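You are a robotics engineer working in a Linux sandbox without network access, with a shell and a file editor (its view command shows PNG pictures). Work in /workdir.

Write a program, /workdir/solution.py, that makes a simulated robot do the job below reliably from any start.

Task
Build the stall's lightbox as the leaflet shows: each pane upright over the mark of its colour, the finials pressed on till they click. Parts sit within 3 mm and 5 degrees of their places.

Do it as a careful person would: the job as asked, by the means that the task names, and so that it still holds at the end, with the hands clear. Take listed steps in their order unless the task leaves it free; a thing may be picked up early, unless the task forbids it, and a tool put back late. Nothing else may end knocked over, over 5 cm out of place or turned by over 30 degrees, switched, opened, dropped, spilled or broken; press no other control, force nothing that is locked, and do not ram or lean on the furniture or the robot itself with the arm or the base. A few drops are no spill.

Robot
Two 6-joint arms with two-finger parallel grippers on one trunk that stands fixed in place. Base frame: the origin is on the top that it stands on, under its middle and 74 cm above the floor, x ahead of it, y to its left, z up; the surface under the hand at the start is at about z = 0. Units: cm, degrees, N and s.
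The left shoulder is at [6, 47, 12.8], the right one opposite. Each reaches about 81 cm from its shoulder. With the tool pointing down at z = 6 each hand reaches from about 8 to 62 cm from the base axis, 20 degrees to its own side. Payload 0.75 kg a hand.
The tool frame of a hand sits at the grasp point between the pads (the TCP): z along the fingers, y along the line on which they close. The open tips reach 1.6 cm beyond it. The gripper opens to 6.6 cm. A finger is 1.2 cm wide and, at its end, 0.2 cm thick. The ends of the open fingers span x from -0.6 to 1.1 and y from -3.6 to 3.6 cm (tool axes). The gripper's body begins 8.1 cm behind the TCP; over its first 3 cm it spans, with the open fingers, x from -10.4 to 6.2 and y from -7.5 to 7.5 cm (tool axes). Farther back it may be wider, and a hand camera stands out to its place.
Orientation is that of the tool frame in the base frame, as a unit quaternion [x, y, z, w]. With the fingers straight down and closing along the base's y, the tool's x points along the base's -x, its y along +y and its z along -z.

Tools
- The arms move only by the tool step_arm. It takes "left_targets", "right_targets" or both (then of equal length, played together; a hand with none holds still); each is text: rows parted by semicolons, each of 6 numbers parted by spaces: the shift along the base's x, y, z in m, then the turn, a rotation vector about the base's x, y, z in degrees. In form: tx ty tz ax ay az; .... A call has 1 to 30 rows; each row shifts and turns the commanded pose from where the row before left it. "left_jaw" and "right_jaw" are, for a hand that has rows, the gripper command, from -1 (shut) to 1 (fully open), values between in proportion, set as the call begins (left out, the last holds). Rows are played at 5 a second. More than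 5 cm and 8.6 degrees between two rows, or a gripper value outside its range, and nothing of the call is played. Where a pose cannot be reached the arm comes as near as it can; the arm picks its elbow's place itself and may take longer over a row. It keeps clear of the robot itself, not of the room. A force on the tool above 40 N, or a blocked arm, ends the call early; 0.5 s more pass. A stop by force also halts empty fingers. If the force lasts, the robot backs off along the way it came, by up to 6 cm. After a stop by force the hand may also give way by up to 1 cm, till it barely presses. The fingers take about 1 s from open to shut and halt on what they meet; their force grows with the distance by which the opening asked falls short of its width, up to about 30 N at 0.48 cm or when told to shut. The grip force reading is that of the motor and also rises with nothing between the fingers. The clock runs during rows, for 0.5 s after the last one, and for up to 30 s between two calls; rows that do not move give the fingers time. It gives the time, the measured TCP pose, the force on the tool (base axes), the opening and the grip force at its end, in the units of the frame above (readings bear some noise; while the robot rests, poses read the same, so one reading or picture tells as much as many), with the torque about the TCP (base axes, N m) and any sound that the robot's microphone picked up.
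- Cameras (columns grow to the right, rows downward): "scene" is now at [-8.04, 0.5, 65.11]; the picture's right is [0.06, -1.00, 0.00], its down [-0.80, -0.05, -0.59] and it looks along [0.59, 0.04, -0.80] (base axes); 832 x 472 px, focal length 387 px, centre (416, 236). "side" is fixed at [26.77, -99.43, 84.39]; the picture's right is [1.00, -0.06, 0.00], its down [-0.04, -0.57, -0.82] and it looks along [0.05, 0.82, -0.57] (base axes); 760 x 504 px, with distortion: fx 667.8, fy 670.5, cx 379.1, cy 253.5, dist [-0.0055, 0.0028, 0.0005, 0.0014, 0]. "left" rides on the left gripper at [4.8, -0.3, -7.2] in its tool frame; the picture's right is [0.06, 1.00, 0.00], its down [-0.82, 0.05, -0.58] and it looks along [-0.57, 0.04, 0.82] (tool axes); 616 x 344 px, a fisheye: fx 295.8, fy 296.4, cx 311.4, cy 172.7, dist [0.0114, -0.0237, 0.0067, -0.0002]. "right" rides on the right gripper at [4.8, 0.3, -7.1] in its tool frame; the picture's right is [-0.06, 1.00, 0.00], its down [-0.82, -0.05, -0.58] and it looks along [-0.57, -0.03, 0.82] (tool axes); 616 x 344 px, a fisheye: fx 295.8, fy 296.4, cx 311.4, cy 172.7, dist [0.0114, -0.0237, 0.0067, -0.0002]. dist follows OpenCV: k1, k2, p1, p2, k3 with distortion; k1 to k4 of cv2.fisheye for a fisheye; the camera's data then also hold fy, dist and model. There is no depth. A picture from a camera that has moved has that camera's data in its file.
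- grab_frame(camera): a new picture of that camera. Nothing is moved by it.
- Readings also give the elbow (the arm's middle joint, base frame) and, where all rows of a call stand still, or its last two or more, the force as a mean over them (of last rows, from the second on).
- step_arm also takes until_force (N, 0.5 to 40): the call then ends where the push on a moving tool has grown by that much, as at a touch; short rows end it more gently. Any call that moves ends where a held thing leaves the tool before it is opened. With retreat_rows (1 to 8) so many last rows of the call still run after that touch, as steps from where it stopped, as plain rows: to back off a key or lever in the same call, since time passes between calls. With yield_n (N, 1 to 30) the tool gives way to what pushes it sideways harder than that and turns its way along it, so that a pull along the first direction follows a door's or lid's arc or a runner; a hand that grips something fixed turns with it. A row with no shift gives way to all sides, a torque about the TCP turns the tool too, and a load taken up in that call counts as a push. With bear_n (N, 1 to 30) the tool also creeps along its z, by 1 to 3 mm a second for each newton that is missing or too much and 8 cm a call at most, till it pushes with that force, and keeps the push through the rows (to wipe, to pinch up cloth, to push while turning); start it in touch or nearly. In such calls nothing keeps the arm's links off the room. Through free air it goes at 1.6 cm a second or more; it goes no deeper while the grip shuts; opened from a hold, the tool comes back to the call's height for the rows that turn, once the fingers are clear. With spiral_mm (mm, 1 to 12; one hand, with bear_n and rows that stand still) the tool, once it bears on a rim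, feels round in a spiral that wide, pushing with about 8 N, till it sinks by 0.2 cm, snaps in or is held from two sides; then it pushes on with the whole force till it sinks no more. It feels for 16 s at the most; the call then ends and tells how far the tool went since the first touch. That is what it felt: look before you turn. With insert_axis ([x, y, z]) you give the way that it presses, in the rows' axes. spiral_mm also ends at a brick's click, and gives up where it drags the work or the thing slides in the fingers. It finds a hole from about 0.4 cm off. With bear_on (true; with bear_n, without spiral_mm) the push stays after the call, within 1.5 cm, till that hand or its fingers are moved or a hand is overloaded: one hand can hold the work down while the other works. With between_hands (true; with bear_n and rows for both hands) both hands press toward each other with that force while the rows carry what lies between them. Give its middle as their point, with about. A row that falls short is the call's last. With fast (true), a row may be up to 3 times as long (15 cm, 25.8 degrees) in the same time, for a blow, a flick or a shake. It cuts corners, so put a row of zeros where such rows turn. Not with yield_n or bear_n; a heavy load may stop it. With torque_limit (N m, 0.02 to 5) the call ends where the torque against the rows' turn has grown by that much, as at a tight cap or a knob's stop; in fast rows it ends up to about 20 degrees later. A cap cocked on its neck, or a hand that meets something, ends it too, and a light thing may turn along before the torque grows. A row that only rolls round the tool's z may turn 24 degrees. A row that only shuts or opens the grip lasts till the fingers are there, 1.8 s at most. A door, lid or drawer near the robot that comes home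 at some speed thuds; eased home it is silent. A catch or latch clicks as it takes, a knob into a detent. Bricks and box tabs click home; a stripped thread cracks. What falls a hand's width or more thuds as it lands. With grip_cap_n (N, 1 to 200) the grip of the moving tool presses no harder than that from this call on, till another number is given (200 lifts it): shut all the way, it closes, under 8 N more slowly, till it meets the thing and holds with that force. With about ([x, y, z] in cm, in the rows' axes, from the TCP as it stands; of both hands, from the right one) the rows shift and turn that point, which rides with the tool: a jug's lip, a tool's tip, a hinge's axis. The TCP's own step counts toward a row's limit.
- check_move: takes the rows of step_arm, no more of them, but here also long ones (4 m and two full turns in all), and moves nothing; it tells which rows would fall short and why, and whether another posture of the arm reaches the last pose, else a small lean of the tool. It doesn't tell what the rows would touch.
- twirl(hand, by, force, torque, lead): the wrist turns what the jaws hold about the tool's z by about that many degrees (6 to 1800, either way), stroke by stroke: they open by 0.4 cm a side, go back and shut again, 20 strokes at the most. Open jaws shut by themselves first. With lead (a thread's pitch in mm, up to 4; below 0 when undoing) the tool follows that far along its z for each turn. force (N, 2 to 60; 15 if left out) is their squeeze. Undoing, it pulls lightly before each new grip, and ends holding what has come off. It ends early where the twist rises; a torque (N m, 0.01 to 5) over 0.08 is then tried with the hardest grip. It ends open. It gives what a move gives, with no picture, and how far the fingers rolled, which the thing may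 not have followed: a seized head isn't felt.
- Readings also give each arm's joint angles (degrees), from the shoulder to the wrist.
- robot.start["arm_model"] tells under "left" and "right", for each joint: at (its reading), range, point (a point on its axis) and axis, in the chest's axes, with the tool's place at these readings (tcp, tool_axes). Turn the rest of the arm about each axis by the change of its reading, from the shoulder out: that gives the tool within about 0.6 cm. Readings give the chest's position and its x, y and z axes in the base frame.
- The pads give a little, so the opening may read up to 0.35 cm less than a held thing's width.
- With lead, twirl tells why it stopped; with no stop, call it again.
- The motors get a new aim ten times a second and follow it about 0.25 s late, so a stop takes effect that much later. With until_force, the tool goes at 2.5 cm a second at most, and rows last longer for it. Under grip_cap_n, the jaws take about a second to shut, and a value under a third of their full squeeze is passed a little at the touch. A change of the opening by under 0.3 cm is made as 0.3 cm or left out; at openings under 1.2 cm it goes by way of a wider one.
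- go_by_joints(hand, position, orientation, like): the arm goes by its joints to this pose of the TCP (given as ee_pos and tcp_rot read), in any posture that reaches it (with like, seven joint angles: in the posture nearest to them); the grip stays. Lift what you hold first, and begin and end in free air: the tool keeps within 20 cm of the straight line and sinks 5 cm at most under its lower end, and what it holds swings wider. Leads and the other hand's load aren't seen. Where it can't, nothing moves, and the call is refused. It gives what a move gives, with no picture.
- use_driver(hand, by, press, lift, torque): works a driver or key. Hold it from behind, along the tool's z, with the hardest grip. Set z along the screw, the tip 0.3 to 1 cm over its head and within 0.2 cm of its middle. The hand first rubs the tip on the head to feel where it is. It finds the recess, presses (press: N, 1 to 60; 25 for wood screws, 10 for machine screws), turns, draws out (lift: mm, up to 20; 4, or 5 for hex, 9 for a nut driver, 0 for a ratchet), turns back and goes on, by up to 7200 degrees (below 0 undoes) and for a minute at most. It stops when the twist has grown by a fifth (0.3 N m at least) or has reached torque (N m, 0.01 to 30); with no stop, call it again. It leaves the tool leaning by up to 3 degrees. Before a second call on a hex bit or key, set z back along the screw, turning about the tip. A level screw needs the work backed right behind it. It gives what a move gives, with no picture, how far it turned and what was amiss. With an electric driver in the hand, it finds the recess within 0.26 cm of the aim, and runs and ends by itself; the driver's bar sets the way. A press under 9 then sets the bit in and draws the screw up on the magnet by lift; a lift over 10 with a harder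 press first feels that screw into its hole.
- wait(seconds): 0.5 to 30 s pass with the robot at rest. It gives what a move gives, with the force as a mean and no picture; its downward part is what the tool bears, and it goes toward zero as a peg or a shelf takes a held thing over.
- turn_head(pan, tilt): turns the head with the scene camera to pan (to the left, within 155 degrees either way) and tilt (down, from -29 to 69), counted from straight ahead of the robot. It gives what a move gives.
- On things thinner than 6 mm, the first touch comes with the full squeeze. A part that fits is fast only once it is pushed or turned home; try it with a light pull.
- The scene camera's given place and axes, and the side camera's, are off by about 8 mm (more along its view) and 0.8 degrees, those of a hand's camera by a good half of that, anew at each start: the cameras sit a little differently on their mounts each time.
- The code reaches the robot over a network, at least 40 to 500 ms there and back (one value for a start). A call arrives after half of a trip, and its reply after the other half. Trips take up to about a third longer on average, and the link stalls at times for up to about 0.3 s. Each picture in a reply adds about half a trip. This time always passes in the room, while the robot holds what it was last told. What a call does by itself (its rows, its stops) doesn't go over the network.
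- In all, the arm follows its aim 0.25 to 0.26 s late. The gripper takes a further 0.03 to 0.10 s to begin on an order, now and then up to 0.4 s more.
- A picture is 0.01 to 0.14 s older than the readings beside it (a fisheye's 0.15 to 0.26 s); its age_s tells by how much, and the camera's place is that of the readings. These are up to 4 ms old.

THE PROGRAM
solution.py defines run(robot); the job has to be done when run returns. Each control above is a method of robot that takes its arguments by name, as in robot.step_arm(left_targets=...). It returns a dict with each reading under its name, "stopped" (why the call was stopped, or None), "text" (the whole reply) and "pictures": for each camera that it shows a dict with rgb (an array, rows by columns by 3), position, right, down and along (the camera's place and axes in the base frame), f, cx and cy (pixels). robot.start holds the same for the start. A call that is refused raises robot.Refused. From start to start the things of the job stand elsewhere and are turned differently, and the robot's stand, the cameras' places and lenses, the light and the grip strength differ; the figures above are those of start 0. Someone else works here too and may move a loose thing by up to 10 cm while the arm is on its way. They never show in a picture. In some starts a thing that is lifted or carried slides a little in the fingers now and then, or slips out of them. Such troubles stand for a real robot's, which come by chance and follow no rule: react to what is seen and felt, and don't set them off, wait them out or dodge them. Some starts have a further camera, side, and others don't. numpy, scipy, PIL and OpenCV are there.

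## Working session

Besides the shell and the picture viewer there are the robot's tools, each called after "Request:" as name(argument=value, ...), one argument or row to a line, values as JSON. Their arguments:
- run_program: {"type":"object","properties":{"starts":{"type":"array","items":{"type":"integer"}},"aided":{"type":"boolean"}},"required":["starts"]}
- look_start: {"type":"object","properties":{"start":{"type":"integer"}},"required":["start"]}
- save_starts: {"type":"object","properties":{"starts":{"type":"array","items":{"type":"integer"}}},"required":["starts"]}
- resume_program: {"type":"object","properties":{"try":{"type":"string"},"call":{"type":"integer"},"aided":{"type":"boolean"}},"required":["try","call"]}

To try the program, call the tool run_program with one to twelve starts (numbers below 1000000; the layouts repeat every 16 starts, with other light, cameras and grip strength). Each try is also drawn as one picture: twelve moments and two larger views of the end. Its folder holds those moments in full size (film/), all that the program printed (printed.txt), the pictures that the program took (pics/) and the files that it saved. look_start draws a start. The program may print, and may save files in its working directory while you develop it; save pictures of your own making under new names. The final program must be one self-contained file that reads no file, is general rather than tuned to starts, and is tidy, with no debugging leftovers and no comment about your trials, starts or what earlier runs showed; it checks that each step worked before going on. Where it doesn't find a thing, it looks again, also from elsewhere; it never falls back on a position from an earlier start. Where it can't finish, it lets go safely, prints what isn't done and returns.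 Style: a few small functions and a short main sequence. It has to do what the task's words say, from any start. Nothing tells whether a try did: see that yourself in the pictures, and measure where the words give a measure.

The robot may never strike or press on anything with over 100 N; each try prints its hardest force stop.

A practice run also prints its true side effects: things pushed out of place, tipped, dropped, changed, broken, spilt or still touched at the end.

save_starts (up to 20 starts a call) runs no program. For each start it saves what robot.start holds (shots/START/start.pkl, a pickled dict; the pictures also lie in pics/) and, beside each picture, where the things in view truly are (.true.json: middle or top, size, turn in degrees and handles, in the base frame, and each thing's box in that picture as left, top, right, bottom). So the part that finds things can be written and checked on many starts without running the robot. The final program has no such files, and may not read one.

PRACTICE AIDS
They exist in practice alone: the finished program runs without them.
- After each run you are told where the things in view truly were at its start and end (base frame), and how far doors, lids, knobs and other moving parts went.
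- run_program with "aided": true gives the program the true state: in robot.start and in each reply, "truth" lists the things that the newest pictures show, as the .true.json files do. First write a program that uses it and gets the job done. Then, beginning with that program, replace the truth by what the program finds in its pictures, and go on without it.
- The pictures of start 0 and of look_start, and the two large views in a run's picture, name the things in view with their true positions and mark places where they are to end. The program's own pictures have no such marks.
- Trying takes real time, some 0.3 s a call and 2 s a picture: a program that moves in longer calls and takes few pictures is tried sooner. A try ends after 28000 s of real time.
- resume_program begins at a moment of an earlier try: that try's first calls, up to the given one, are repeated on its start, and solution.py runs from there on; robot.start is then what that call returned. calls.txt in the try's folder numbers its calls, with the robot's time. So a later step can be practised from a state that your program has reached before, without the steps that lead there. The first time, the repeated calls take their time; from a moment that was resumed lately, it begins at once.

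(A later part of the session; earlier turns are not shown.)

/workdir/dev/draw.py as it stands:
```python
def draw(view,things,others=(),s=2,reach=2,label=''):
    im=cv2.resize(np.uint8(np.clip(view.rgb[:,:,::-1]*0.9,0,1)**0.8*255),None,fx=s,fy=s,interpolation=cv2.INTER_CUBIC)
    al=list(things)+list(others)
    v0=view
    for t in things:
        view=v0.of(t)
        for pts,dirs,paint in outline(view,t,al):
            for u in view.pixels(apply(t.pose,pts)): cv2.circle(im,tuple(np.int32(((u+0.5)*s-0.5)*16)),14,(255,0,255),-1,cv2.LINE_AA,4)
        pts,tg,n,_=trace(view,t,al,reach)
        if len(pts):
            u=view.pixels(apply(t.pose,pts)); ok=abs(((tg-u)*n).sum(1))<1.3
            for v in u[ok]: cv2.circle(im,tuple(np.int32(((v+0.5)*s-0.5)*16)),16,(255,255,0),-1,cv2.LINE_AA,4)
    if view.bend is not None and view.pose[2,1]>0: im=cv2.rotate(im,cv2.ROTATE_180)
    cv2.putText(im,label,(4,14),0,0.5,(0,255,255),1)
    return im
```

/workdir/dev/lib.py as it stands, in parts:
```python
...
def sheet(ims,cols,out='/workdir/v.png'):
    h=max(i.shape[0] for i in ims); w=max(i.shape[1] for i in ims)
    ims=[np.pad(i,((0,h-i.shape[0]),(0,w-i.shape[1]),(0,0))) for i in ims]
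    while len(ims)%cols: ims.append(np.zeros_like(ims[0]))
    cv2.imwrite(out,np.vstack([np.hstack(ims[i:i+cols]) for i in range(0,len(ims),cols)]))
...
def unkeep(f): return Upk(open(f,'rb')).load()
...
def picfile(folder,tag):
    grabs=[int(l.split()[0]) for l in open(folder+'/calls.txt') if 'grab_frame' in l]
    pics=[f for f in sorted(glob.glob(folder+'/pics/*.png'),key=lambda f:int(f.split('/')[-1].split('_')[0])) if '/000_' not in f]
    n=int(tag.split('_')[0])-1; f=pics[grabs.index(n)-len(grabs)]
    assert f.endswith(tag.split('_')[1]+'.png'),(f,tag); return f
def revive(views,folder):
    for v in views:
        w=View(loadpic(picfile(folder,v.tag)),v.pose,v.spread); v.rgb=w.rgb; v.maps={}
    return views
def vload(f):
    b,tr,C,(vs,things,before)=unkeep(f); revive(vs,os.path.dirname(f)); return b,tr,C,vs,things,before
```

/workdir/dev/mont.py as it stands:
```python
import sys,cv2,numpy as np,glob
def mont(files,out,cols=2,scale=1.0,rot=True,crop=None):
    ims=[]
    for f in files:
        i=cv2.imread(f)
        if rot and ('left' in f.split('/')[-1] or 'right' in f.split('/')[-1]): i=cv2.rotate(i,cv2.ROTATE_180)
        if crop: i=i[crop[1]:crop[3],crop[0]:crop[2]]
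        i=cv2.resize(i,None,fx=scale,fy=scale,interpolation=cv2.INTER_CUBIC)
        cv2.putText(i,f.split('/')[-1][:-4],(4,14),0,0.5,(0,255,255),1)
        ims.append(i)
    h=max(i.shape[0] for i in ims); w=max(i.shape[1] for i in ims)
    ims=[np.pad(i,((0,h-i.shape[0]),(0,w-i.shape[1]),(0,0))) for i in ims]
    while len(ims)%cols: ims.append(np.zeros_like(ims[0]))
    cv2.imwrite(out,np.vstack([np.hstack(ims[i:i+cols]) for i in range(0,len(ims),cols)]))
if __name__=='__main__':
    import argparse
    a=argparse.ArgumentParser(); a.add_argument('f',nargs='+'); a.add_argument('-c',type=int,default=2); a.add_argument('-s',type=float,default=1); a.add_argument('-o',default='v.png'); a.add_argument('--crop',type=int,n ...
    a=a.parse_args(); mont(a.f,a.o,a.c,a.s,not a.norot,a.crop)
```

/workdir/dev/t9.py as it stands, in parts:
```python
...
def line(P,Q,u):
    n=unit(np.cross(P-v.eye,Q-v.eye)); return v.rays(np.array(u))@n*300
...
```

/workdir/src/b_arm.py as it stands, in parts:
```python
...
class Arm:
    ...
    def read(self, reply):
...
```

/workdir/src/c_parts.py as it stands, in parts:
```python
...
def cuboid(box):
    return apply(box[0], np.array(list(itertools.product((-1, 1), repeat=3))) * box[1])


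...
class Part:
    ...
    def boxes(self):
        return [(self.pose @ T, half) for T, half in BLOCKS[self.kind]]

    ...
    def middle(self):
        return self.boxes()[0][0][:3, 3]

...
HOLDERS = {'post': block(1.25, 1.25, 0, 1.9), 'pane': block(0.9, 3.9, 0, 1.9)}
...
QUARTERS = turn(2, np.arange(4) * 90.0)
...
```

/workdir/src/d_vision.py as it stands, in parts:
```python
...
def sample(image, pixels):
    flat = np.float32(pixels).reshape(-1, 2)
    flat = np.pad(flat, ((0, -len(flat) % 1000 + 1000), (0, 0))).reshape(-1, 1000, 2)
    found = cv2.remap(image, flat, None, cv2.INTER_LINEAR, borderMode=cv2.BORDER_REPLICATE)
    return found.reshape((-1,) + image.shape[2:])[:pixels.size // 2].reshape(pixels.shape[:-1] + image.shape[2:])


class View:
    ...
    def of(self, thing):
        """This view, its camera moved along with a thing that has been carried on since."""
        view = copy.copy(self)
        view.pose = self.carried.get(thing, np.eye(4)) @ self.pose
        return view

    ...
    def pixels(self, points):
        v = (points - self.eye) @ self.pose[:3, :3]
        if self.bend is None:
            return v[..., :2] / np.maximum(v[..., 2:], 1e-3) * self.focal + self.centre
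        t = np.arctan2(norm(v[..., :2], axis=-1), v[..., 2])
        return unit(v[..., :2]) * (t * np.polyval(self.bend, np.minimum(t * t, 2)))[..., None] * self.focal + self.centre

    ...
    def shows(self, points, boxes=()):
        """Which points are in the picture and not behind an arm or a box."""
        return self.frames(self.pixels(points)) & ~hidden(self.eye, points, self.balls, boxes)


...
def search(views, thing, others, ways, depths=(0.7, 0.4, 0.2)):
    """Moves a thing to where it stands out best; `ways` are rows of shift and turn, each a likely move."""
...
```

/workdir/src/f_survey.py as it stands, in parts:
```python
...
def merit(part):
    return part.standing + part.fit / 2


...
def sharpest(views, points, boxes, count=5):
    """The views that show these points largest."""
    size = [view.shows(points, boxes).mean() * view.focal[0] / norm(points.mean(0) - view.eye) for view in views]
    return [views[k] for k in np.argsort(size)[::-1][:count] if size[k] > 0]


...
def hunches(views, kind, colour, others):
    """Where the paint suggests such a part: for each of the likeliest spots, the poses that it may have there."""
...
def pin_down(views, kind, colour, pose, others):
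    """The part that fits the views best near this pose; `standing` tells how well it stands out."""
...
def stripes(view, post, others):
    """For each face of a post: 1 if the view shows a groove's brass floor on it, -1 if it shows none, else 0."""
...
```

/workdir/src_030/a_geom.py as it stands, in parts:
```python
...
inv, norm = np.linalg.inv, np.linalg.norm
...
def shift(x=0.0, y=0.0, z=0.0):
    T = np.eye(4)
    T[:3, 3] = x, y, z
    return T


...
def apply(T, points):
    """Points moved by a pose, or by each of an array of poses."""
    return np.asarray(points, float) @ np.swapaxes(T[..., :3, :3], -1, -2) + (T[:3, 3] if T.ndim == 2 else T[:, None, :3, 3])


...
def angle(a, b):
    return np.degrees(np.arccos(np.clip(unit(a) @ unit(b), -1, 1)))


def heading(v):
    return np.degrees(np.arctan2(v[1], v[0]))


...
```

```bash
cd /workdir; tail -32 runs/031_start77/printed.txt | cut -c1-220 | head -14; ls runs/031_start77/ | tail -20 | tr '\n' ' '; d=runs/031_start77; python3 dev/mont.py $d/s076_finial.jpg $d/s077_finial.jpg $d/s084_finial.jpg $d/s085_finial.jpg -c 1 --norot; cat dev/lib.py dev/t39.py
```

```text
   pressed right held [-1.4 -2.5 13.5] True steps 4 moved [ 0.04  0.06 -0.34  0.66 -0.05 -0.13] lag [ 0.36  0.78  1.59 -0.3  -0.61 -2.59] tau [-0.15 -5.86 -3.75  1.69  1.53  0.  ]
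DONE finial (array([-5.5, -5.5, 18.6]), -173.0, 0) t=1689
JOB #749 finial [-18.03 -24.27   0.89] right  setdown  cost 4.7 z 1.5 tilt -0 az 163 early 0 t=1689 cpu 2
 [73] #753 seize finial true [-17.5 -25.5   0.8] yaw 32 tilt 89 | est-true [ 0.11 -0.07 -0.06] yaw 65.4 tilt 90.9 fit 0.84/56 moved [ 0.   -0.   -0.03  0.12  0.02  0.05]
JOB #766 finial [-13.   -24.     1.65] right    cost 1.7 z 2.2 tilt -50 az 10 early 0 t=1728 cpu 1
 [74] #770 seize finial true [-13.9 -23.4   1.6] yaw -94 tilt 89 | est-true [-0.01  0.17  0.04] yaw -159.9 tilt 89.4 fit 0.99/66 moved [-0.08  0.01 -0.01 -0.01  0.09 -0.93]
Setback: the finial is not quite where it seemed to be.
   in fetch/pick/seize #770 [('left', 6.59, 'None'), ('right', 6.59, 'None')]
JOB #770 finial [-12.61 -23.3    1.63] right    cost 1.8 z 1.6 tilt +50 az 10 early 0 t=1735 cpu 1
 [75] #775 seize finial true [-13.9 -23.4   1.6] yaw -94 tilt 89 | est-true [0.07 0.16 0.04] yaw 176.5 tilt 88.4 fit 0.89/57 moved [ 0.08  0.   -0.01  0.01  0.11  0.56]
 [76] #788 measure_load finial true [-5.2  5.4 21.9] yaw 100 tilt 2 | est-true [ 0.05  0.02 -0.1 ] yaw 9.4 tilt 1.2 fit 0.55/44 moved [-0.01 -0.06 -0.01 -0.56 -1.06 -0.54]
 [77] #796 measure_load finial true [-5.5  5.5 20.3] yaw 101 tilt 1 | est-true [ 0.2   0.21 -1.46] yaw 10.3 tilt 6.6 fit 0.25/21 moved [ 0.08 -0.04  0.03 -1.21 -0.08  0.25]
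 [78] #800 measure_load finial true [-5.5  5.4 20.2] yaw 101 tilt 1 | est-true [ 0.25  0.28 -1.46] yaw 9.9 tilt 4.8 fit 0.21/18 moved [ 0.13  0.01 -0.03 -0.87  0.01 -0.11]
Setback: the finial cannot be made out in the fingers.
v066_finial.pkl v067_finial.pkl v068_finial.pkl v069_finial.pkl v070_finial.pkl v071_finial.pkl v072_finial.pkl v073_finial.pkl v074_finial.pkl v075_finial.pkl v076_finial.pkl v077_finial.pkl v078_finial.pkl v079_finial.pkl v080_finial.pkl v081_finial.pkl v082_finial.pkl v083_finial.pkl v084_finial.pkl v085_finial.pkl import glob,pickle,json,sys,os,time
exec(''.join(open(f).read() for f in sorted(glob.glob('/workdir/src/*.py'))))
np.set_printoptions(suppress=True,linewidth=170,precision=2)
exec(open('/workdir/dev/draw.py').read())
def loadpic(f):
    d=json.load(open(f[:-4]+'.json')); d['rgb']=cv2.imread(f)[:,:,::-1].copy(); return d
def sheet(ims,cols,out='/workdir/v.png'):
    h=max(i.shape[0] for i in ims); w=max(i.shape[1] for i in ims)
    ims=[np.pad(i,((0,h-i.shape[0]),(0,w-i.shape[1]),(0,0))) for i in ims]
    while len(ims)%cols: ims.append(np.zeros_like(ims[0]))
    cv2.imwrite(out,np.vstack([np.hstack(ims[i:i+cols]) for i in range(0,len(ims),cols)]))
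def nominal(h):
    sd=SIDES[h]; r=unit(np.array([0.06*sd,0.998,0])); a=np.array([-0.574,0.0345*sd,0.818]); a=unit(a-r*(r@a))
    M=shift(4.75,-0.29*sd,-7.09); M[:3,:3]=np.column_stack([r,np.cross(a,r),a]); return M

class Upk(pickle.Unpickler):
    def persistent_load(s,n): return None if n=='None' else np.zeros((344,616,3),'f4') if n=='blank' else globals()[n]
def unkeep(f): return Upk(open(f,'rb')).load()
def true_parts(tr,C):
    out=[]
    for t in tr:
        k=t['name'].split()[-1]
        if k not in BLOCKS: continue
        c=np.array(t['centre'])-[C[0],C[1],0]
        if k=='finial' or (k=='candle' and t['tilt']>60): T=shift(*c)@turn(2,t['yaw']-90)@turn(1,90)@shift(z=-1.3 if k=='finial' else -3.35)
        else: T=shift(*c)@turn(2,t['yaw']+(90 if k=='pane' else 0))@shift(z=-t['size'][2]/2)
        out.append(Part(k,T,t['name'].split()[0] if k=='pane' else None))
    return out
def ideal(s):
    st=pickle.load(open('/workdir/shots/%d/start.pkl'%s,'rb')); tr={}
    for f in glob.glob('/workdir/shots/%d/pics/*.true.json'%s):
        for t in json.load(open(f))['things']: tr[(t['name'],tuple(t.get('centre',())))]=t
    tr=list(tr.values())
    class R:
        start=st
        def grab_frame(s,camera): return st
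    b=Bench(R()); C=[t for t in tr if 'plinth' in t['name']][0]['centre']; b.head=shift(-C[0],-C[1])
    for a in b.arms: a.base=b.head
    b.parts=true_parts(tr,C); return b,C
def tours():
    for f in sorted(glob.glob('/workdir/runs/0[23]*/k*tour*.pkl')):
        b,tr,C,(views,tr0)=unkeep(f)
        for v in views: v.rgb=np.float32(v.rgb); v.maps={}
        yield f.split('/')[3][4:],b,views,true_parts(tr0,C)
def picfile(folder,tag):
    grabs=[int(l.split()[0]) for l in open(folder+'/calls.txt') if 'grab_frame' in l]
    pics=[f for f in sorted(glob.glob(folder+'/pics/*.png'),key=lambda f:int(f.split('/')[-1].split('_')[0])) if '/000_' not in f]
    n=int(tag.split('_')[0])-1; f=pics[grabs.index(n)-len(grabs)]
    assert f.endswith(tag.split('_')[1]+'.png'),(f,tag); return f
def revive(views,folder):
    for v in views:
        w=View(loadpic(picfile(folder,v.tag)),v.pose,v.spread); v.rgb=w.rgb; v.maps={}
    return views
def vload(f):
    b,tr,C,(vs,things,before)=unkeep(f); revive(vs,os.path.dirname(f)); return b,tr,C,vs,things,before
exec(open('/workdir/dev/t38.py').read().split("if __name__")[0])
ims=[]
for f in sys.argv[1:]:
    b,vs,part,e0,e1=replay('/workdir/runs/'+f)
    for v in vs[:3]:
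        u=v.pixels(apply(part.pose,[0,0,1.0])) if part.kind=='finial' else v.pixels(np.array([0,0,17.]))
        raw=cv2.resize(np.uint8(np.clip(v.rgb[:,:,::-1]*0.9,0,1)**0.8*255),None,fx=4,fy=4,interpolation=cv2.INTER_CUBIC)
        flip=v.pose[2,1]>0
        im=draw(v,[b.building(),part],b.loose(),s=4)
        if flip: im=cv2.rotate(im,cv2.ROTATE_180)
        for I in (raw,im):
            I=np.pad(I,((300,300),(300,300),(0,0))); x,y=np.int32(u*4)+300
            c=I[max(y-250,0):y+250,max(x-300,0):x+300]
            ims.append(cv2.rotate(c,cv2.ROTATE_180) if flip else c)
sheet(ims,2)
```

View /workdir/v.png

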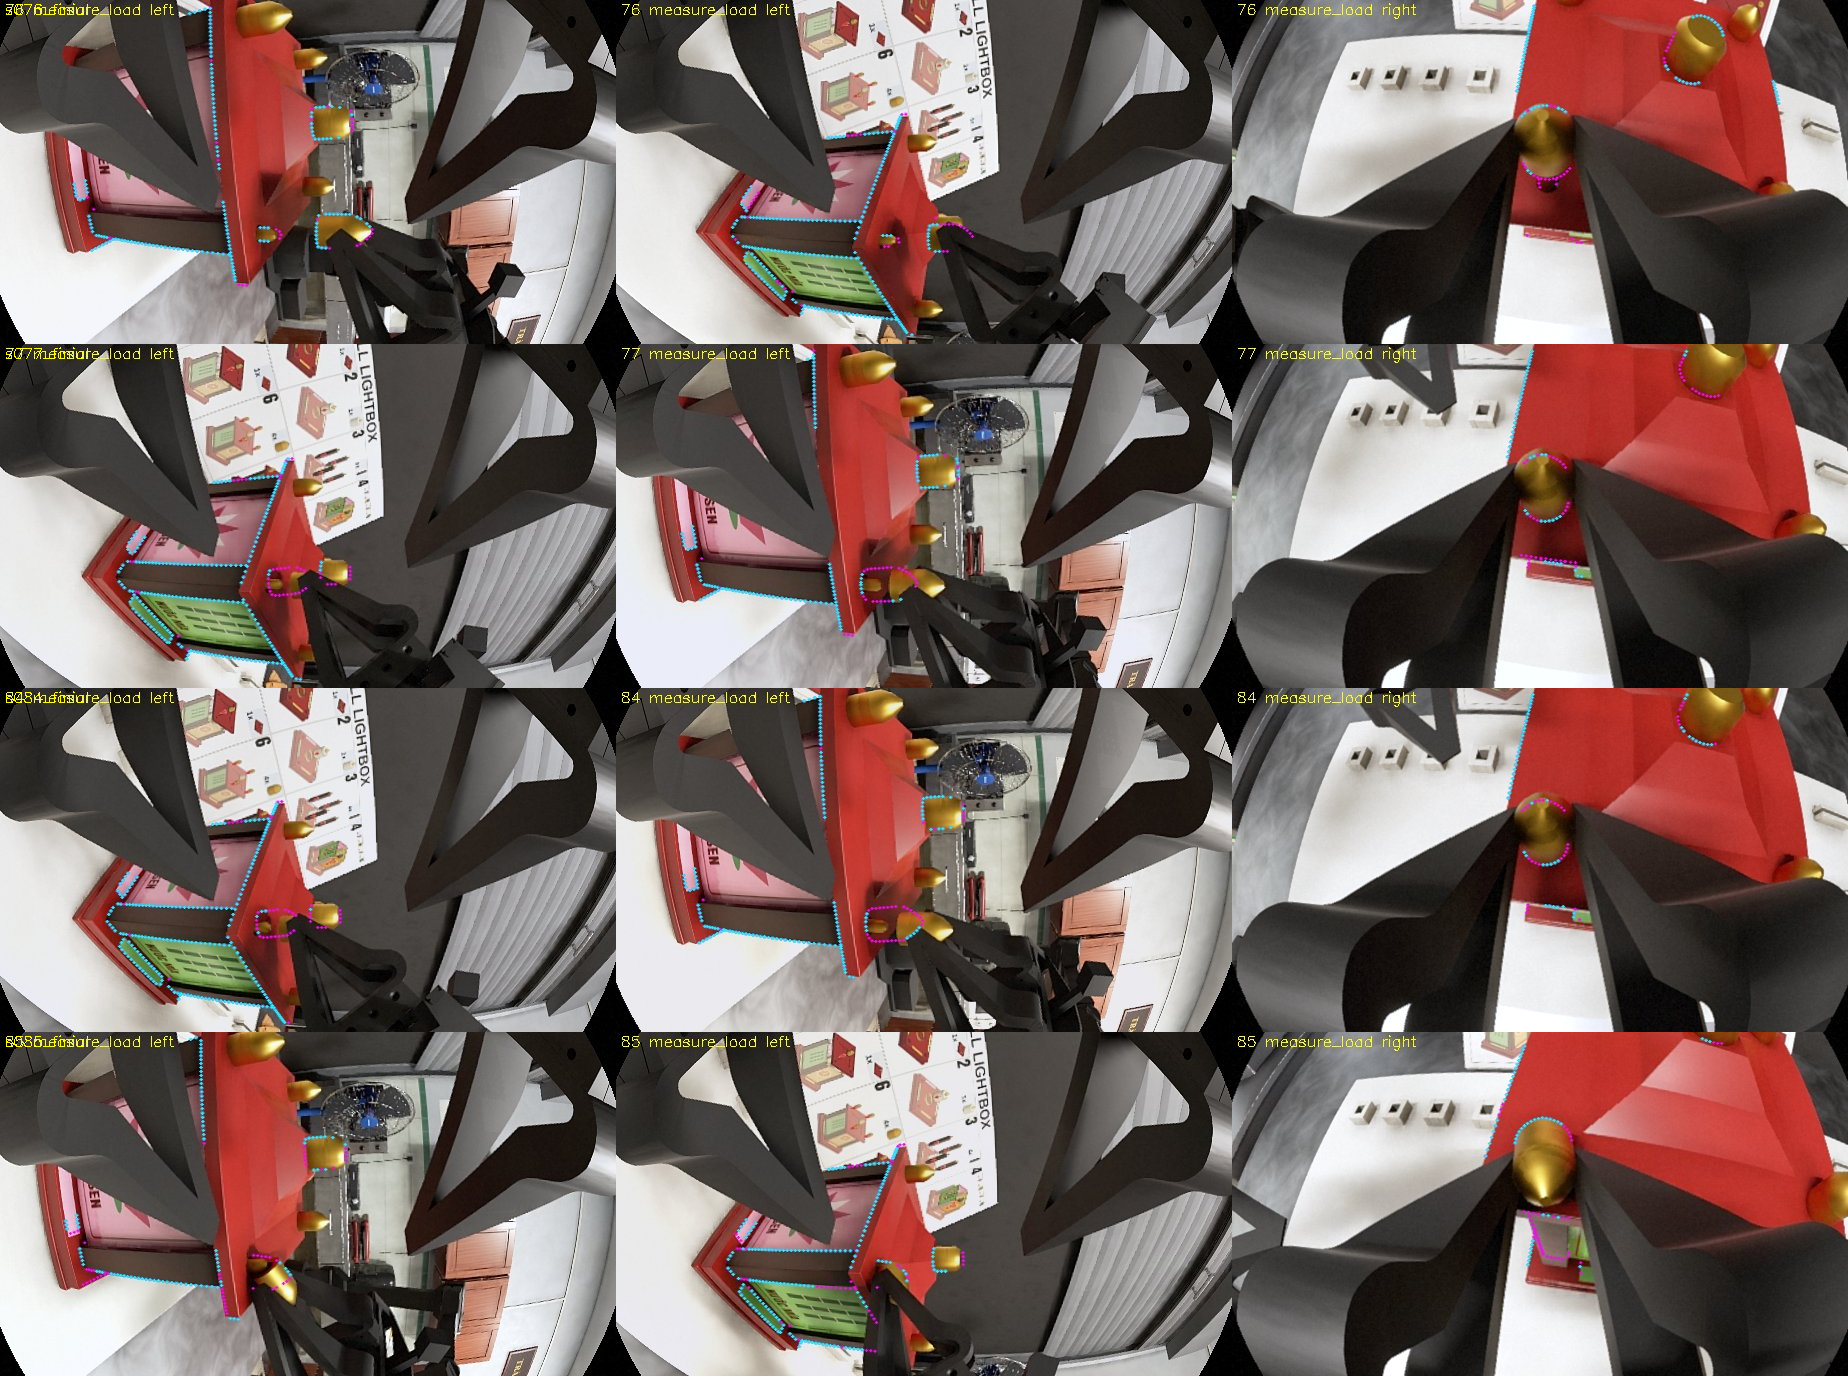

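```bash
cd /workdir; d=runs/031_start68; ls $d/s07[2-4]* $d/s08[3-5]*; grep -E "seize|Setback|JOB" $d/printed.txt | sed -n '/#746/,/#776/p' | cut -c1-200; python3 dev/mont.py $d/s073_finial.jpg $d/s084_finial.jpg runs/031_start72/s085_finial.jpg -c 1 --norot
```

```text
runs/031_start68/s072_finial.jpg
runs/031_start68/s073_finial.jpg
runs/031_start68/s074_finial.jpg
runs/031_start68/s083_finial.jpg
runs/031_start68/s084_finial.jpg
runs/031_start68/s085_finial.jpg
JOB #746 finial [ -4.83 -37.37   1.59] right    cost 4.6 z 1.7 tilt -80 az 30 early 0 t=1793 cpu 2
 [73] #750 seize finial true [ -4.7 -36.4   1.6] yaw 172 tilt 89 | est-true [ 0.13  0.01 -0.02] yaw 42.4 tilt 89.3 fit 1.00/66 moved [ 0.01  0.   -0.03  0.21 -0.06  0.53]
Setback: the right arm was stopped: stopped in row 4 (right hand): the force on the tool passed its limit at 48 N (the readings are from after the stop); the commanded pose is now the measured one.
   in fetch/pick/seize/settle/creep/play #753 [('left', 6.61, 'None'), ('right', 3.18, 'None')]
JOB #756 finial [ -4.75 -37.68   1.56] right    cost 4.8 z 1.7 tilt -80 az 30 early 0 t=1821 cpu 2
 [74] #760 seize finial true [ -4.7 -36.4   1.6] yaw 172 tilt 89 | est-true [ 0.16 -0.03  0.01] yaw 136.8 tilt 89.1 fit 0.94/59 moved [ 0.   -0.04 -0.01  0.1  -0.02  0.13]
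Setback: the right arm was stopped: stopped in row 4 (right hand): the force on the tool passed its limit at 47 N (the readings are from after the stop); the commanded pose is now the measured one.
   in fetch/pick/seize/settle/creep/play #763 [('left', 6.61, 'None'), ('right', 3.11, 'None')]
JOB #766 finial [ -4.73 -37.72   1.59] right    cost 5.0 z 1.7 tilt -80 az 30 early 0 t=1843 cpu 2
 [75] #770 seize finial true [ -4.7 -36.4   1.6] yaw 172 tilt 89 | est-true [ 0.19 -0.01 -0.05] yaw -0.5 tilt 89.8 fit 0.98/64 moved [-0.02 -0.02 -0.01  0.05 -0.03 -0.59]
Setback: the right arm was stopped: stopped in row 4 (right hand): the force on the tool passed its limit at 49 N (the readings are from after the stop); the commanded pose is now the measured one.
   in fetch/pick/seize/settle/creep/play #773 [('left', 6.61, 'None'), ('right', 3.11, 'None')]
JOB #776 finial [ -4.7  -37.7    1.55] right    cost 5.0 z 1.7 tilt -80 az 30 early 0 t=1864 cpu 2
```

View /workdir/v.png

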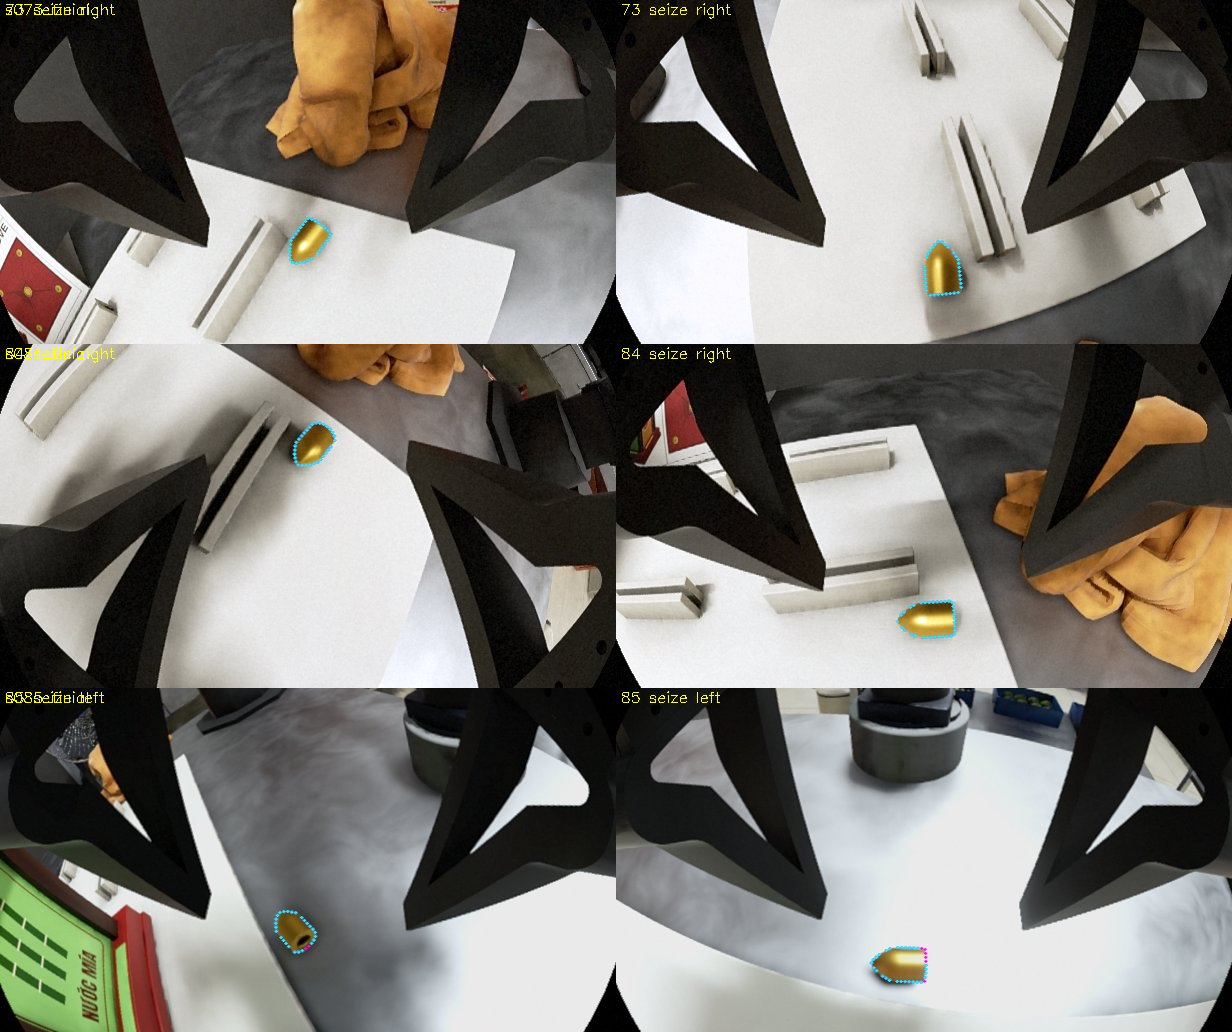

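```bash
cd /workdir; ls runs/031_start76/k*; ls runs/031_start74/k* | head; cat dev/draw.py; cat > dev/t45.py <<'E'
exec(open('/workdir/dev/lib.py').read())
f=sorted(glob.glob('/workdir/runs/%s/k*tour*.pkl'%sys.argv[1]))[-1]
b,tr,C,(views,tr0)=unkeep(f); revive(views,os.path.dirname(f))
b2=unkeep(sorted(glob.glob('/workdir/runs/%s/k*step*.pkl'%sys.argv[1]))[1])[0]
print([v.tag for v in views])
b.parts=b2.parts
ims=[]
for post in [p for p in b.parts if p.kind=='post']:
    others=b.others(post); print(post.pose[:3,3],heading(post.pose[:,0]))
    for v in views:
        r=stripes(v,post,others)
        if r.any():
            print('  ',v.tag,r,norm(v.eye-post.middle))
            if abs(post.pose[1,3]-float(sys.argv[2]))<2: ims.append(draw(v,[post],others,s=1.5,label=v.tag+str(r)))
if ims: sheet(ims,2)
E
python3 dev/t45.py 031_start76 33
```

```text
runs/031_start76/k001_step_c22.pkl
runs/031_start76/k002_tour_c41.pkl
runs/031_start76/k003_tour_c43.pkl
runs/031_start76/k004_step_c90.pkl
runs/031_start76/k005_step_c133.pkl
runs/031_start76/k006_step_c179.pkl
runs/031_start76/k007_step_c226.pkl
runs/031_start76/k008_step_c267.pkl
runs/031_start76/k009_step_c327.pkl
runs/031_start76/k010_step_c384.pkl
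runs/031_start76/k011_step_c725.pkl
runs/031_start74/k001_step_c22.pkl
runs/031_start74/k002_tour_c42.pkl
runs/031_start74/k003_tour_c44.pkl
runs/031_start74/k004_tour_c46.pkl
runs/031_start74/k005_step_c52.pkl
runs/031_start74/k006_step_c52.pkl
runs/031_start74/k007_step_c52.pkl
runs/031_start74/k008_step_c52.pkl
runs/031_start74/k009_step_c52.pkl
runs/031_start74/k010_step_c52.pkl
def draw(view,things,others=(),s=2,reach=2,label=''):
    im=cv2.resize(np.uint8(np.clip(view.rgb[:,:,::-1]*0.9,0,1)**0.8*255),None,fx=s,fy=s,interpolation=cv2.INTER_CUBIC)
    al=list(things)+list(others)
    v0=view
    for t in things:
        view=v0.of(t)
        for pts,dirs,paint in outline(view,t,al):
            for u in view.pixels(apply(t.pose,pts)): cv2.circle(im,tuple(np.int32(((u+0.5)*s-0.5)*16)),14,(255,0,255),-1,cv2.LINE_AA,4)
        pts,tg,n,_=trace(view,t,al,reach)
        if len(pts):
            u=view.pixels(apply(t.pose,pts)); ok=abs(((tg-u)*n).sum(1))<1.3
            for v in u[ok]: cv2.circle(im,tuple(np.int32(((v+0.5)*s-0.5)*16)),16,(255,255,0),-1,cv2.LINE_AA,4)
    if view.bend is not None and view.pose[2,1]>0: im=cv2.rotate(im,cv2.ROTATE_180)
    cv2.putText(im,label,(4,14),0,0.5,(0,255,255),1)
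    return im
['025_left', '027_left', '029_left', '031_left', '033_right', '035_right', '037_right', '039_right', '042_scene', '044_left']
[ 8.53 26.82  0.82] 82.75748918916179
   044_left [0. 1. 0. 0.] 24.64778338097811
[ 8.93 32.99  0.8 ] 94.84513874679233
   029_left [0. 1. 0. 0.] 26.77101360322533
[ 8.56 20.92  0.85] 177.35396015609481
   044_left [1. 0. 0. 0.] 24.35582543505953
[ 8.54 14.93  0.89] 92.50179656070682
```

```bash
cd /workdir; sed -n '42,52p' runs/031_start76/calls.txt; cat > /tmp/a.py <<'E'
exec(open('/workdir/dev/lib.py').read())
ims=[]
for t in ('046_left',):
    try: f=picfile('/workdir/runs/031_start76',t)
    except AssertionError as e: f=e.args[0][0]
    print(f); ims.append(cv2.resize(cv2.imread(f),None,fx=2.5,fy=2.5,interpolation=cv2.INTER_CUBIC))
sheet(ims,1)
E
python3 /tmp/a.py
```

```text
42 103.4 s step_arm
43 103.8 s grab_frame
44 134.2 s step_arm
45 164.6 s grab_frame
46 171.9 s step_arm
47 172.5 s grab_frame
48 180.4 s step_arm
49 212.7 s step_arm
50 213.6 s grab_frame
51 221.7 s step_arm
52 222.3 s grab_frame
/workdir/runs/031_start76/pics/058_right.png
```

View /workdir/v.png

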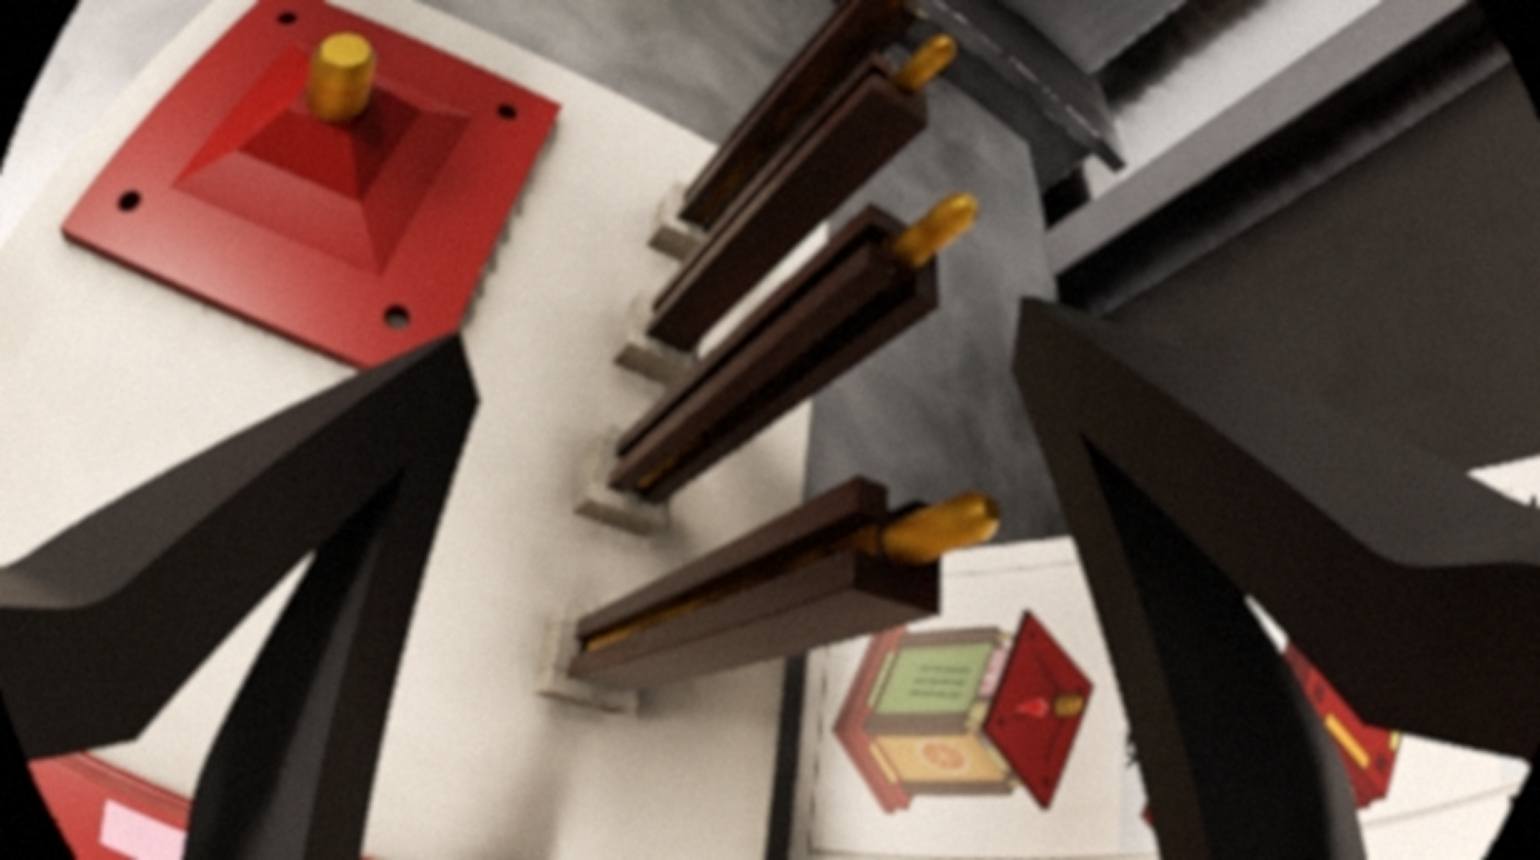

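```bash
cd /workdir; cat dev/t38.py; cat > dev/t46.py <<'E'
exec(open('/workdir/dev/lib.py').read())
def dips(view,post,others,refit=True):
    out=[]; boxes=[box for other in others for box in other.boxes()]
    heights = np.arange(3.5, 14, 0.5)
    spine = apply(post.pose, np.outer(heights, Z))
    d=norm(spine.mean(0) - view.eye)
    if d > 32 or view.shows(spine, boxes).mean() < 0.3: return out
    seems = Part('post', post.pose)
    search([view], seems, others, np.diag([0.3, 0.3, 0, 0, 0, 0]), (0.4, 0.25))
    for k, face in enumerate(seems.pose @ QUARTERS):
        points = apply(face, [[0.8, y, z] for z in heights for y in np.linspace(-0.6, 0.6, 9)])
        rows = view.shows(points, boxes).reshape(-1, 9).all(1)
        h=heading(apply(inv(face), view.eye))
        if abs(h) < 35 and rows.sum() > 4:
            rgb = sample(view.rgb, view.pixels(points)).reshape(-1, 9, 3)[rows] + 0.02
            blue = np.median(np.log(rgb[..., 2] / rgb[..., 0]), axis=0)
            dip = min(blue[:2].max(), blue[-2:].max()) - blue[3:6].min()
            out.append((k,h,d,rows.sum(),dip,angle(view.eye-spine.mean(0),post.pose[:3,2])))
    return out
R=[]
for f in sorted(glob.glob('/workdir/runs/031*/v*post.pkl')):
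    b,tr,C,vs,things,before=vload(f); post=[t for t in things if isinstance(t,Part)][0]
    c=apply(post.pose,[0,0,8.05]); t=min([t for t in tr if 'post' in t['name']],key=lambda t:norm(np.array(t['centre'])-[C[0],C[1],0]-c))
    off=int(round((t['yaw']-heading(post.pose[:,0]))/90))%4
    for v in vs:
        v.pose=v.fitted
        for r in dips(v.of(post),post,b.others(post)): R.append(((r[0]-off)%4<2,len(vs),off)+r[1:])
R=np.array(R,float); np.save('/tmp/dips.npy',R)
for n in (2,3):
  for g in (0,1):
    for lo,hi in ((0,25),(25,35)):
        m=(R[:,0]==g)&(R[:,1]==n)&(abs(R[:,3])>=lo)&(abs(R[:,3])<hi); d=R[m,6]
        if m.any(): print('views',n,'groove',g,lo,hi,m.sum(),np.percentile(d,[0,2,10,50,90,98,100]),'pos',(d>.45).sum(),'neg',(d<.15).sum())
E
time python3 dev/t46.py
```

```text
# replay measures with a rigid nominal building
exec(open('/workdir/dev/lib.py').read())
MID={'post':8.05,'pane':6.25,'roof':2.7,'finial':1.3,'candle':3.35}
def nominalise(b):
    for k,p in getattr(b,'posts',{}).items(): p.pose=CORNERS[k]
    for p in b.parts:
        if p.placed and p.kind in('roof','pane'):
            yaw=90*round(heading(p.pose[:,0])/90)
            p.pose=shift(z=EAVES) if p.kind=='roof' else shift(*(PITCH*np.round(p.pose[:2,3]/PITCH)),PLINTH_TOP)@turn(2,yaw)
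def load(f):
    b,tr,C,vs,things,before=vload(f)
    if len(vs)<2 or not any(isinstance(t,Plinth) for t in things): return
    part=things[1]; old=part.pose; ofit=part.fit
    for t,T in zip(things,before): t.pose=T
    for v in vs: v.pose=v.pose.copy()
    nominalise(b)
    arm=[a for a in b.arms if a.held is part]
    if arm: part.pose=arm[0].tool()@arm[0].grip
    c=lambda T: apply(T,[0,0,MID[part.kind]])
    t=min([t for t in tr if part.kind in t['name']],key=lambda t:norm(np.array(t['centre'])-[C[0],C[1],0]-c(old)))
    return b,vs,part,arm[0] if arm else None,old,ofit,c,np.array(t['centre'])-[C[0],C[1],0],t,tr,C
def replay(f):
    r=load(f)
    if not r: return
    b,vs,part,arm,old,ofit,c,t,tt,tr,C=r
    w=Watch.__new__(Watch); w.bench,w.part,w.anchor=b,part,None; w.arm=arm or b.arms[0]; w.views=lambda: [b.align(v) or v for v in vs]
    t0=time.time(); w.measure()
    print(f[-22:],'H' if arm else ' ','z %.1f'%t[2],'old %.2f'%ofit,c(old)-t,'new %.2f/%d'%(part.fit,part.support),c(part.pose)-t,'tilt %.1f/%d'%(angle(part.pose[:3,2],Z),tt['tilt']),'slip' if w.slipped else '','%.1fs'%(time.time()-t0),flush=True)
    return b,vs,part,c(old)-t,c(part.pose)-t
if __name__=='__main__':
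    R=[]
    for g in sys.argv[1:]:
        for f in sorted(glob.glob('/workdir/runs/'+g)):
            r=replay(f)
            if r: R.append(r[3:])
    R=np.array(R); print('median old',np.median(abs(R[:,0]),0),'new',np.median(abs(R[:,1]),0),'p90 old',np.percentile(abs(R[:,0]),90,axis=0),'new',np.percentile(abs(R[:,1]),90,axis=0))
views 2 groove 0 0 25 12 [-0.07 -0.06 -0.06 -0.01  0.01  0.03  0.04] pos 0 neg 12
views 2 groove 1 0 25 35 [0.21 0.28 0.58 1.31 1.49 1.56 1.57] pos 33 neg 0
views 3 groove 0 0 25 118 [-0.12 -0.11 -0.08 -0.01  0.04  0.09  0.11] pos 0 neg 118
views 3 groove 0 25 35 9 [-0.05 -0.05 -0.04 -0.01  0.04  0.05  0.05] pos 0 neg 9
views 3 groove 1 0 25 135 [0.02 0.15 0.4  0.92 1.34 1.52 1.57] pos 115 neg 3
views 3 groove 1 25 35 13 [-0.48 -0.42 -0.22  0.49  0.9   1.05  1.09] pos 7 neg 5
real	0m17.826s
user	0m15.282s
sys	0m2.318s
```

```bash
cd /workdir; head -20 runs/031_start74/printed.txt | cut -c1-150 | grep -E "candle|finial"; cat > dev/t47.py <<'E'
exec(open('/workdir/dev/lib.py').read())
d='/workdir/runs/031_start74'
b,tr,C,(views,tr0)=unkeep(d+'/k004_tour_c46.pkl'); revive(views,d)
b2=unkeep(d+'/k005_step_c52.pkl')[0]; bad=[p for p in b2.parts if p.kind=='candle'][0]
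b.parts=[p for p in b2.parts if p is not bad]; others=b.others(None); ims=[]
for pose in hunches(views,'candle',None,others):
    p=pin_down(views,'candle',None,pose,others); print(pose[:3,3],p.pose[:3,3],angle(p.pose[:3,2],Z),p.standing,p.fit,p.support,merit(p))
    if len(ims)<6:
        for v in sharpest(views,cuboid(p.boxes()[0]),[x for o in others for x in o.boxes()])[:3]: ims.append(draw(v,[p],others,s=1,label=v.tag)[:344,:616])
sheet(ims,3)
E
python3 dev/t47.py
```

```text
   found finial None 1.07 finial true [-10.2   1.4   1.6] yaw 26 tilt 89 | est-true [ 0.12 -0.08  0.07] yaw 31.0 tilt 90.0
   found finial None 1.09 finial true [-20.5 -26.7   0.8] yaw -101 tilt 89 | est-true [0.21 0.12 0.06] yaw 87.8 tilt 89.7
   found finial None 1.03 finial true [-10.3  -3.5   1.6] yaw 149 tilt 89 | est-true [ 0.15 -0.03  0.08] yaw 0.7 tilt 89.4
   found finial None 0.80 finial true [-10.3 -38.2   1.6] yaw 149 tilt 89 | est-true [0.21 0.14 0.06] yaw 62.5 tilt 88.9
   found candle None 0.96 candle true [-18.4  -2.9   3.7] yaw 77 tilt 13 | est-true [ 33.35 -17.15  -1.75] yaw 4.4 tilt 87.6
[ 17. -19.   0.] [ 11.81 -21.21   1.81] 87.5535202601456 0.559329271176696 0.8 4.0 0.959329271176696
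[ -0.75 -46.76   1.9 ] [-10.04 -41.22   1.93] 94.20380917246148 0.23131197574549503 0.2753623188405797 38.0 0.3689931351657849
[ -1.5 -40.    0. ] [ -1.14 -33.79   1.95] 89.78518053632193 0.2696432726745686 0.2857142857142857 36.0 0.41250041553171146
[-18.5  -3.    0. ] [-17.52  -2.77   0.21] 12.601706429411278 0.46484560843629813 0.7792207792207793 60.0 0.8544559980466877
```

View /workdir/v.png

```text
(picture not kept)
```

```bash
cd /workdir; cat > /tmp/a.py <<'E'
exec(open('/workdir/dev/lib.py').read())
R={}
for f in sorted(glob.glob('/workdir/runs/031*/v*pane.pkl')+glob.glob('/workdir/runs/031*/v*post.pkl')):
    b,tr,C,(vs,things,before)=unkeep(f)
    if len(things)==1 and things[0].pose[2,3]<2:
        p=things[0]; R.setdefault(str(p),[]).append(np.r_[p.pose[:2,3],p.middle[:2]])
for k,v in R.items():
    if k!='post': print(k,'foot x',np.array(v)[:,0],'mid x',np.array(v)[:,2],'y',np.array(v)[:,1])
b,tr,C,vs,things,before=vload('/workdir/runs/031_start68/v073_finial.pkl'); b2,tr,C,vs2,things,before=vload('/workdir/runs/031_start68/v084_finial.pkl')
ims=[]
for v in vs+vs2:
    v.pose=v.fitted; im=cv2.resize(np.uint8(np.clip(v.rgb[:,:,::-1]*0.9,0,1)**0.8*255),None,fx=3,fy=3,interpolation=cv2.INTER_CUBIC)
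    for box,col in [((shift(-1.8,-32.5,0.8)@HOLDERS['pane'][0],HOLDERS['pane'][1]),(0,0,255))]+[(x,(255,0,0)) for x in b.fixtures]:
        P=np.int32(v.pixels(cuboid(box))*3+1)
        for i,j in itertools.combinations(range(8),2):
            if bin(i^j).count('1')==1 and abs(P).max()<3000: cv2.line(im,tuple(P[i]),tuple(P[j]),col,1,cv2.LINE_AA)
    u=np.int32(v.pixels(np.array([-2.5,-34,1.]))*3); im=np.pad(im,((400,400),(400,400),(0,0)))
    ims.append(im[u[1]+100:u[1]+700,u[0]:u[0]+800])
sheet(ims,2)
E
python3 /tmp/a.py
```

```text
bash:  8472 Killed                     python3 /tmp/a.py
```

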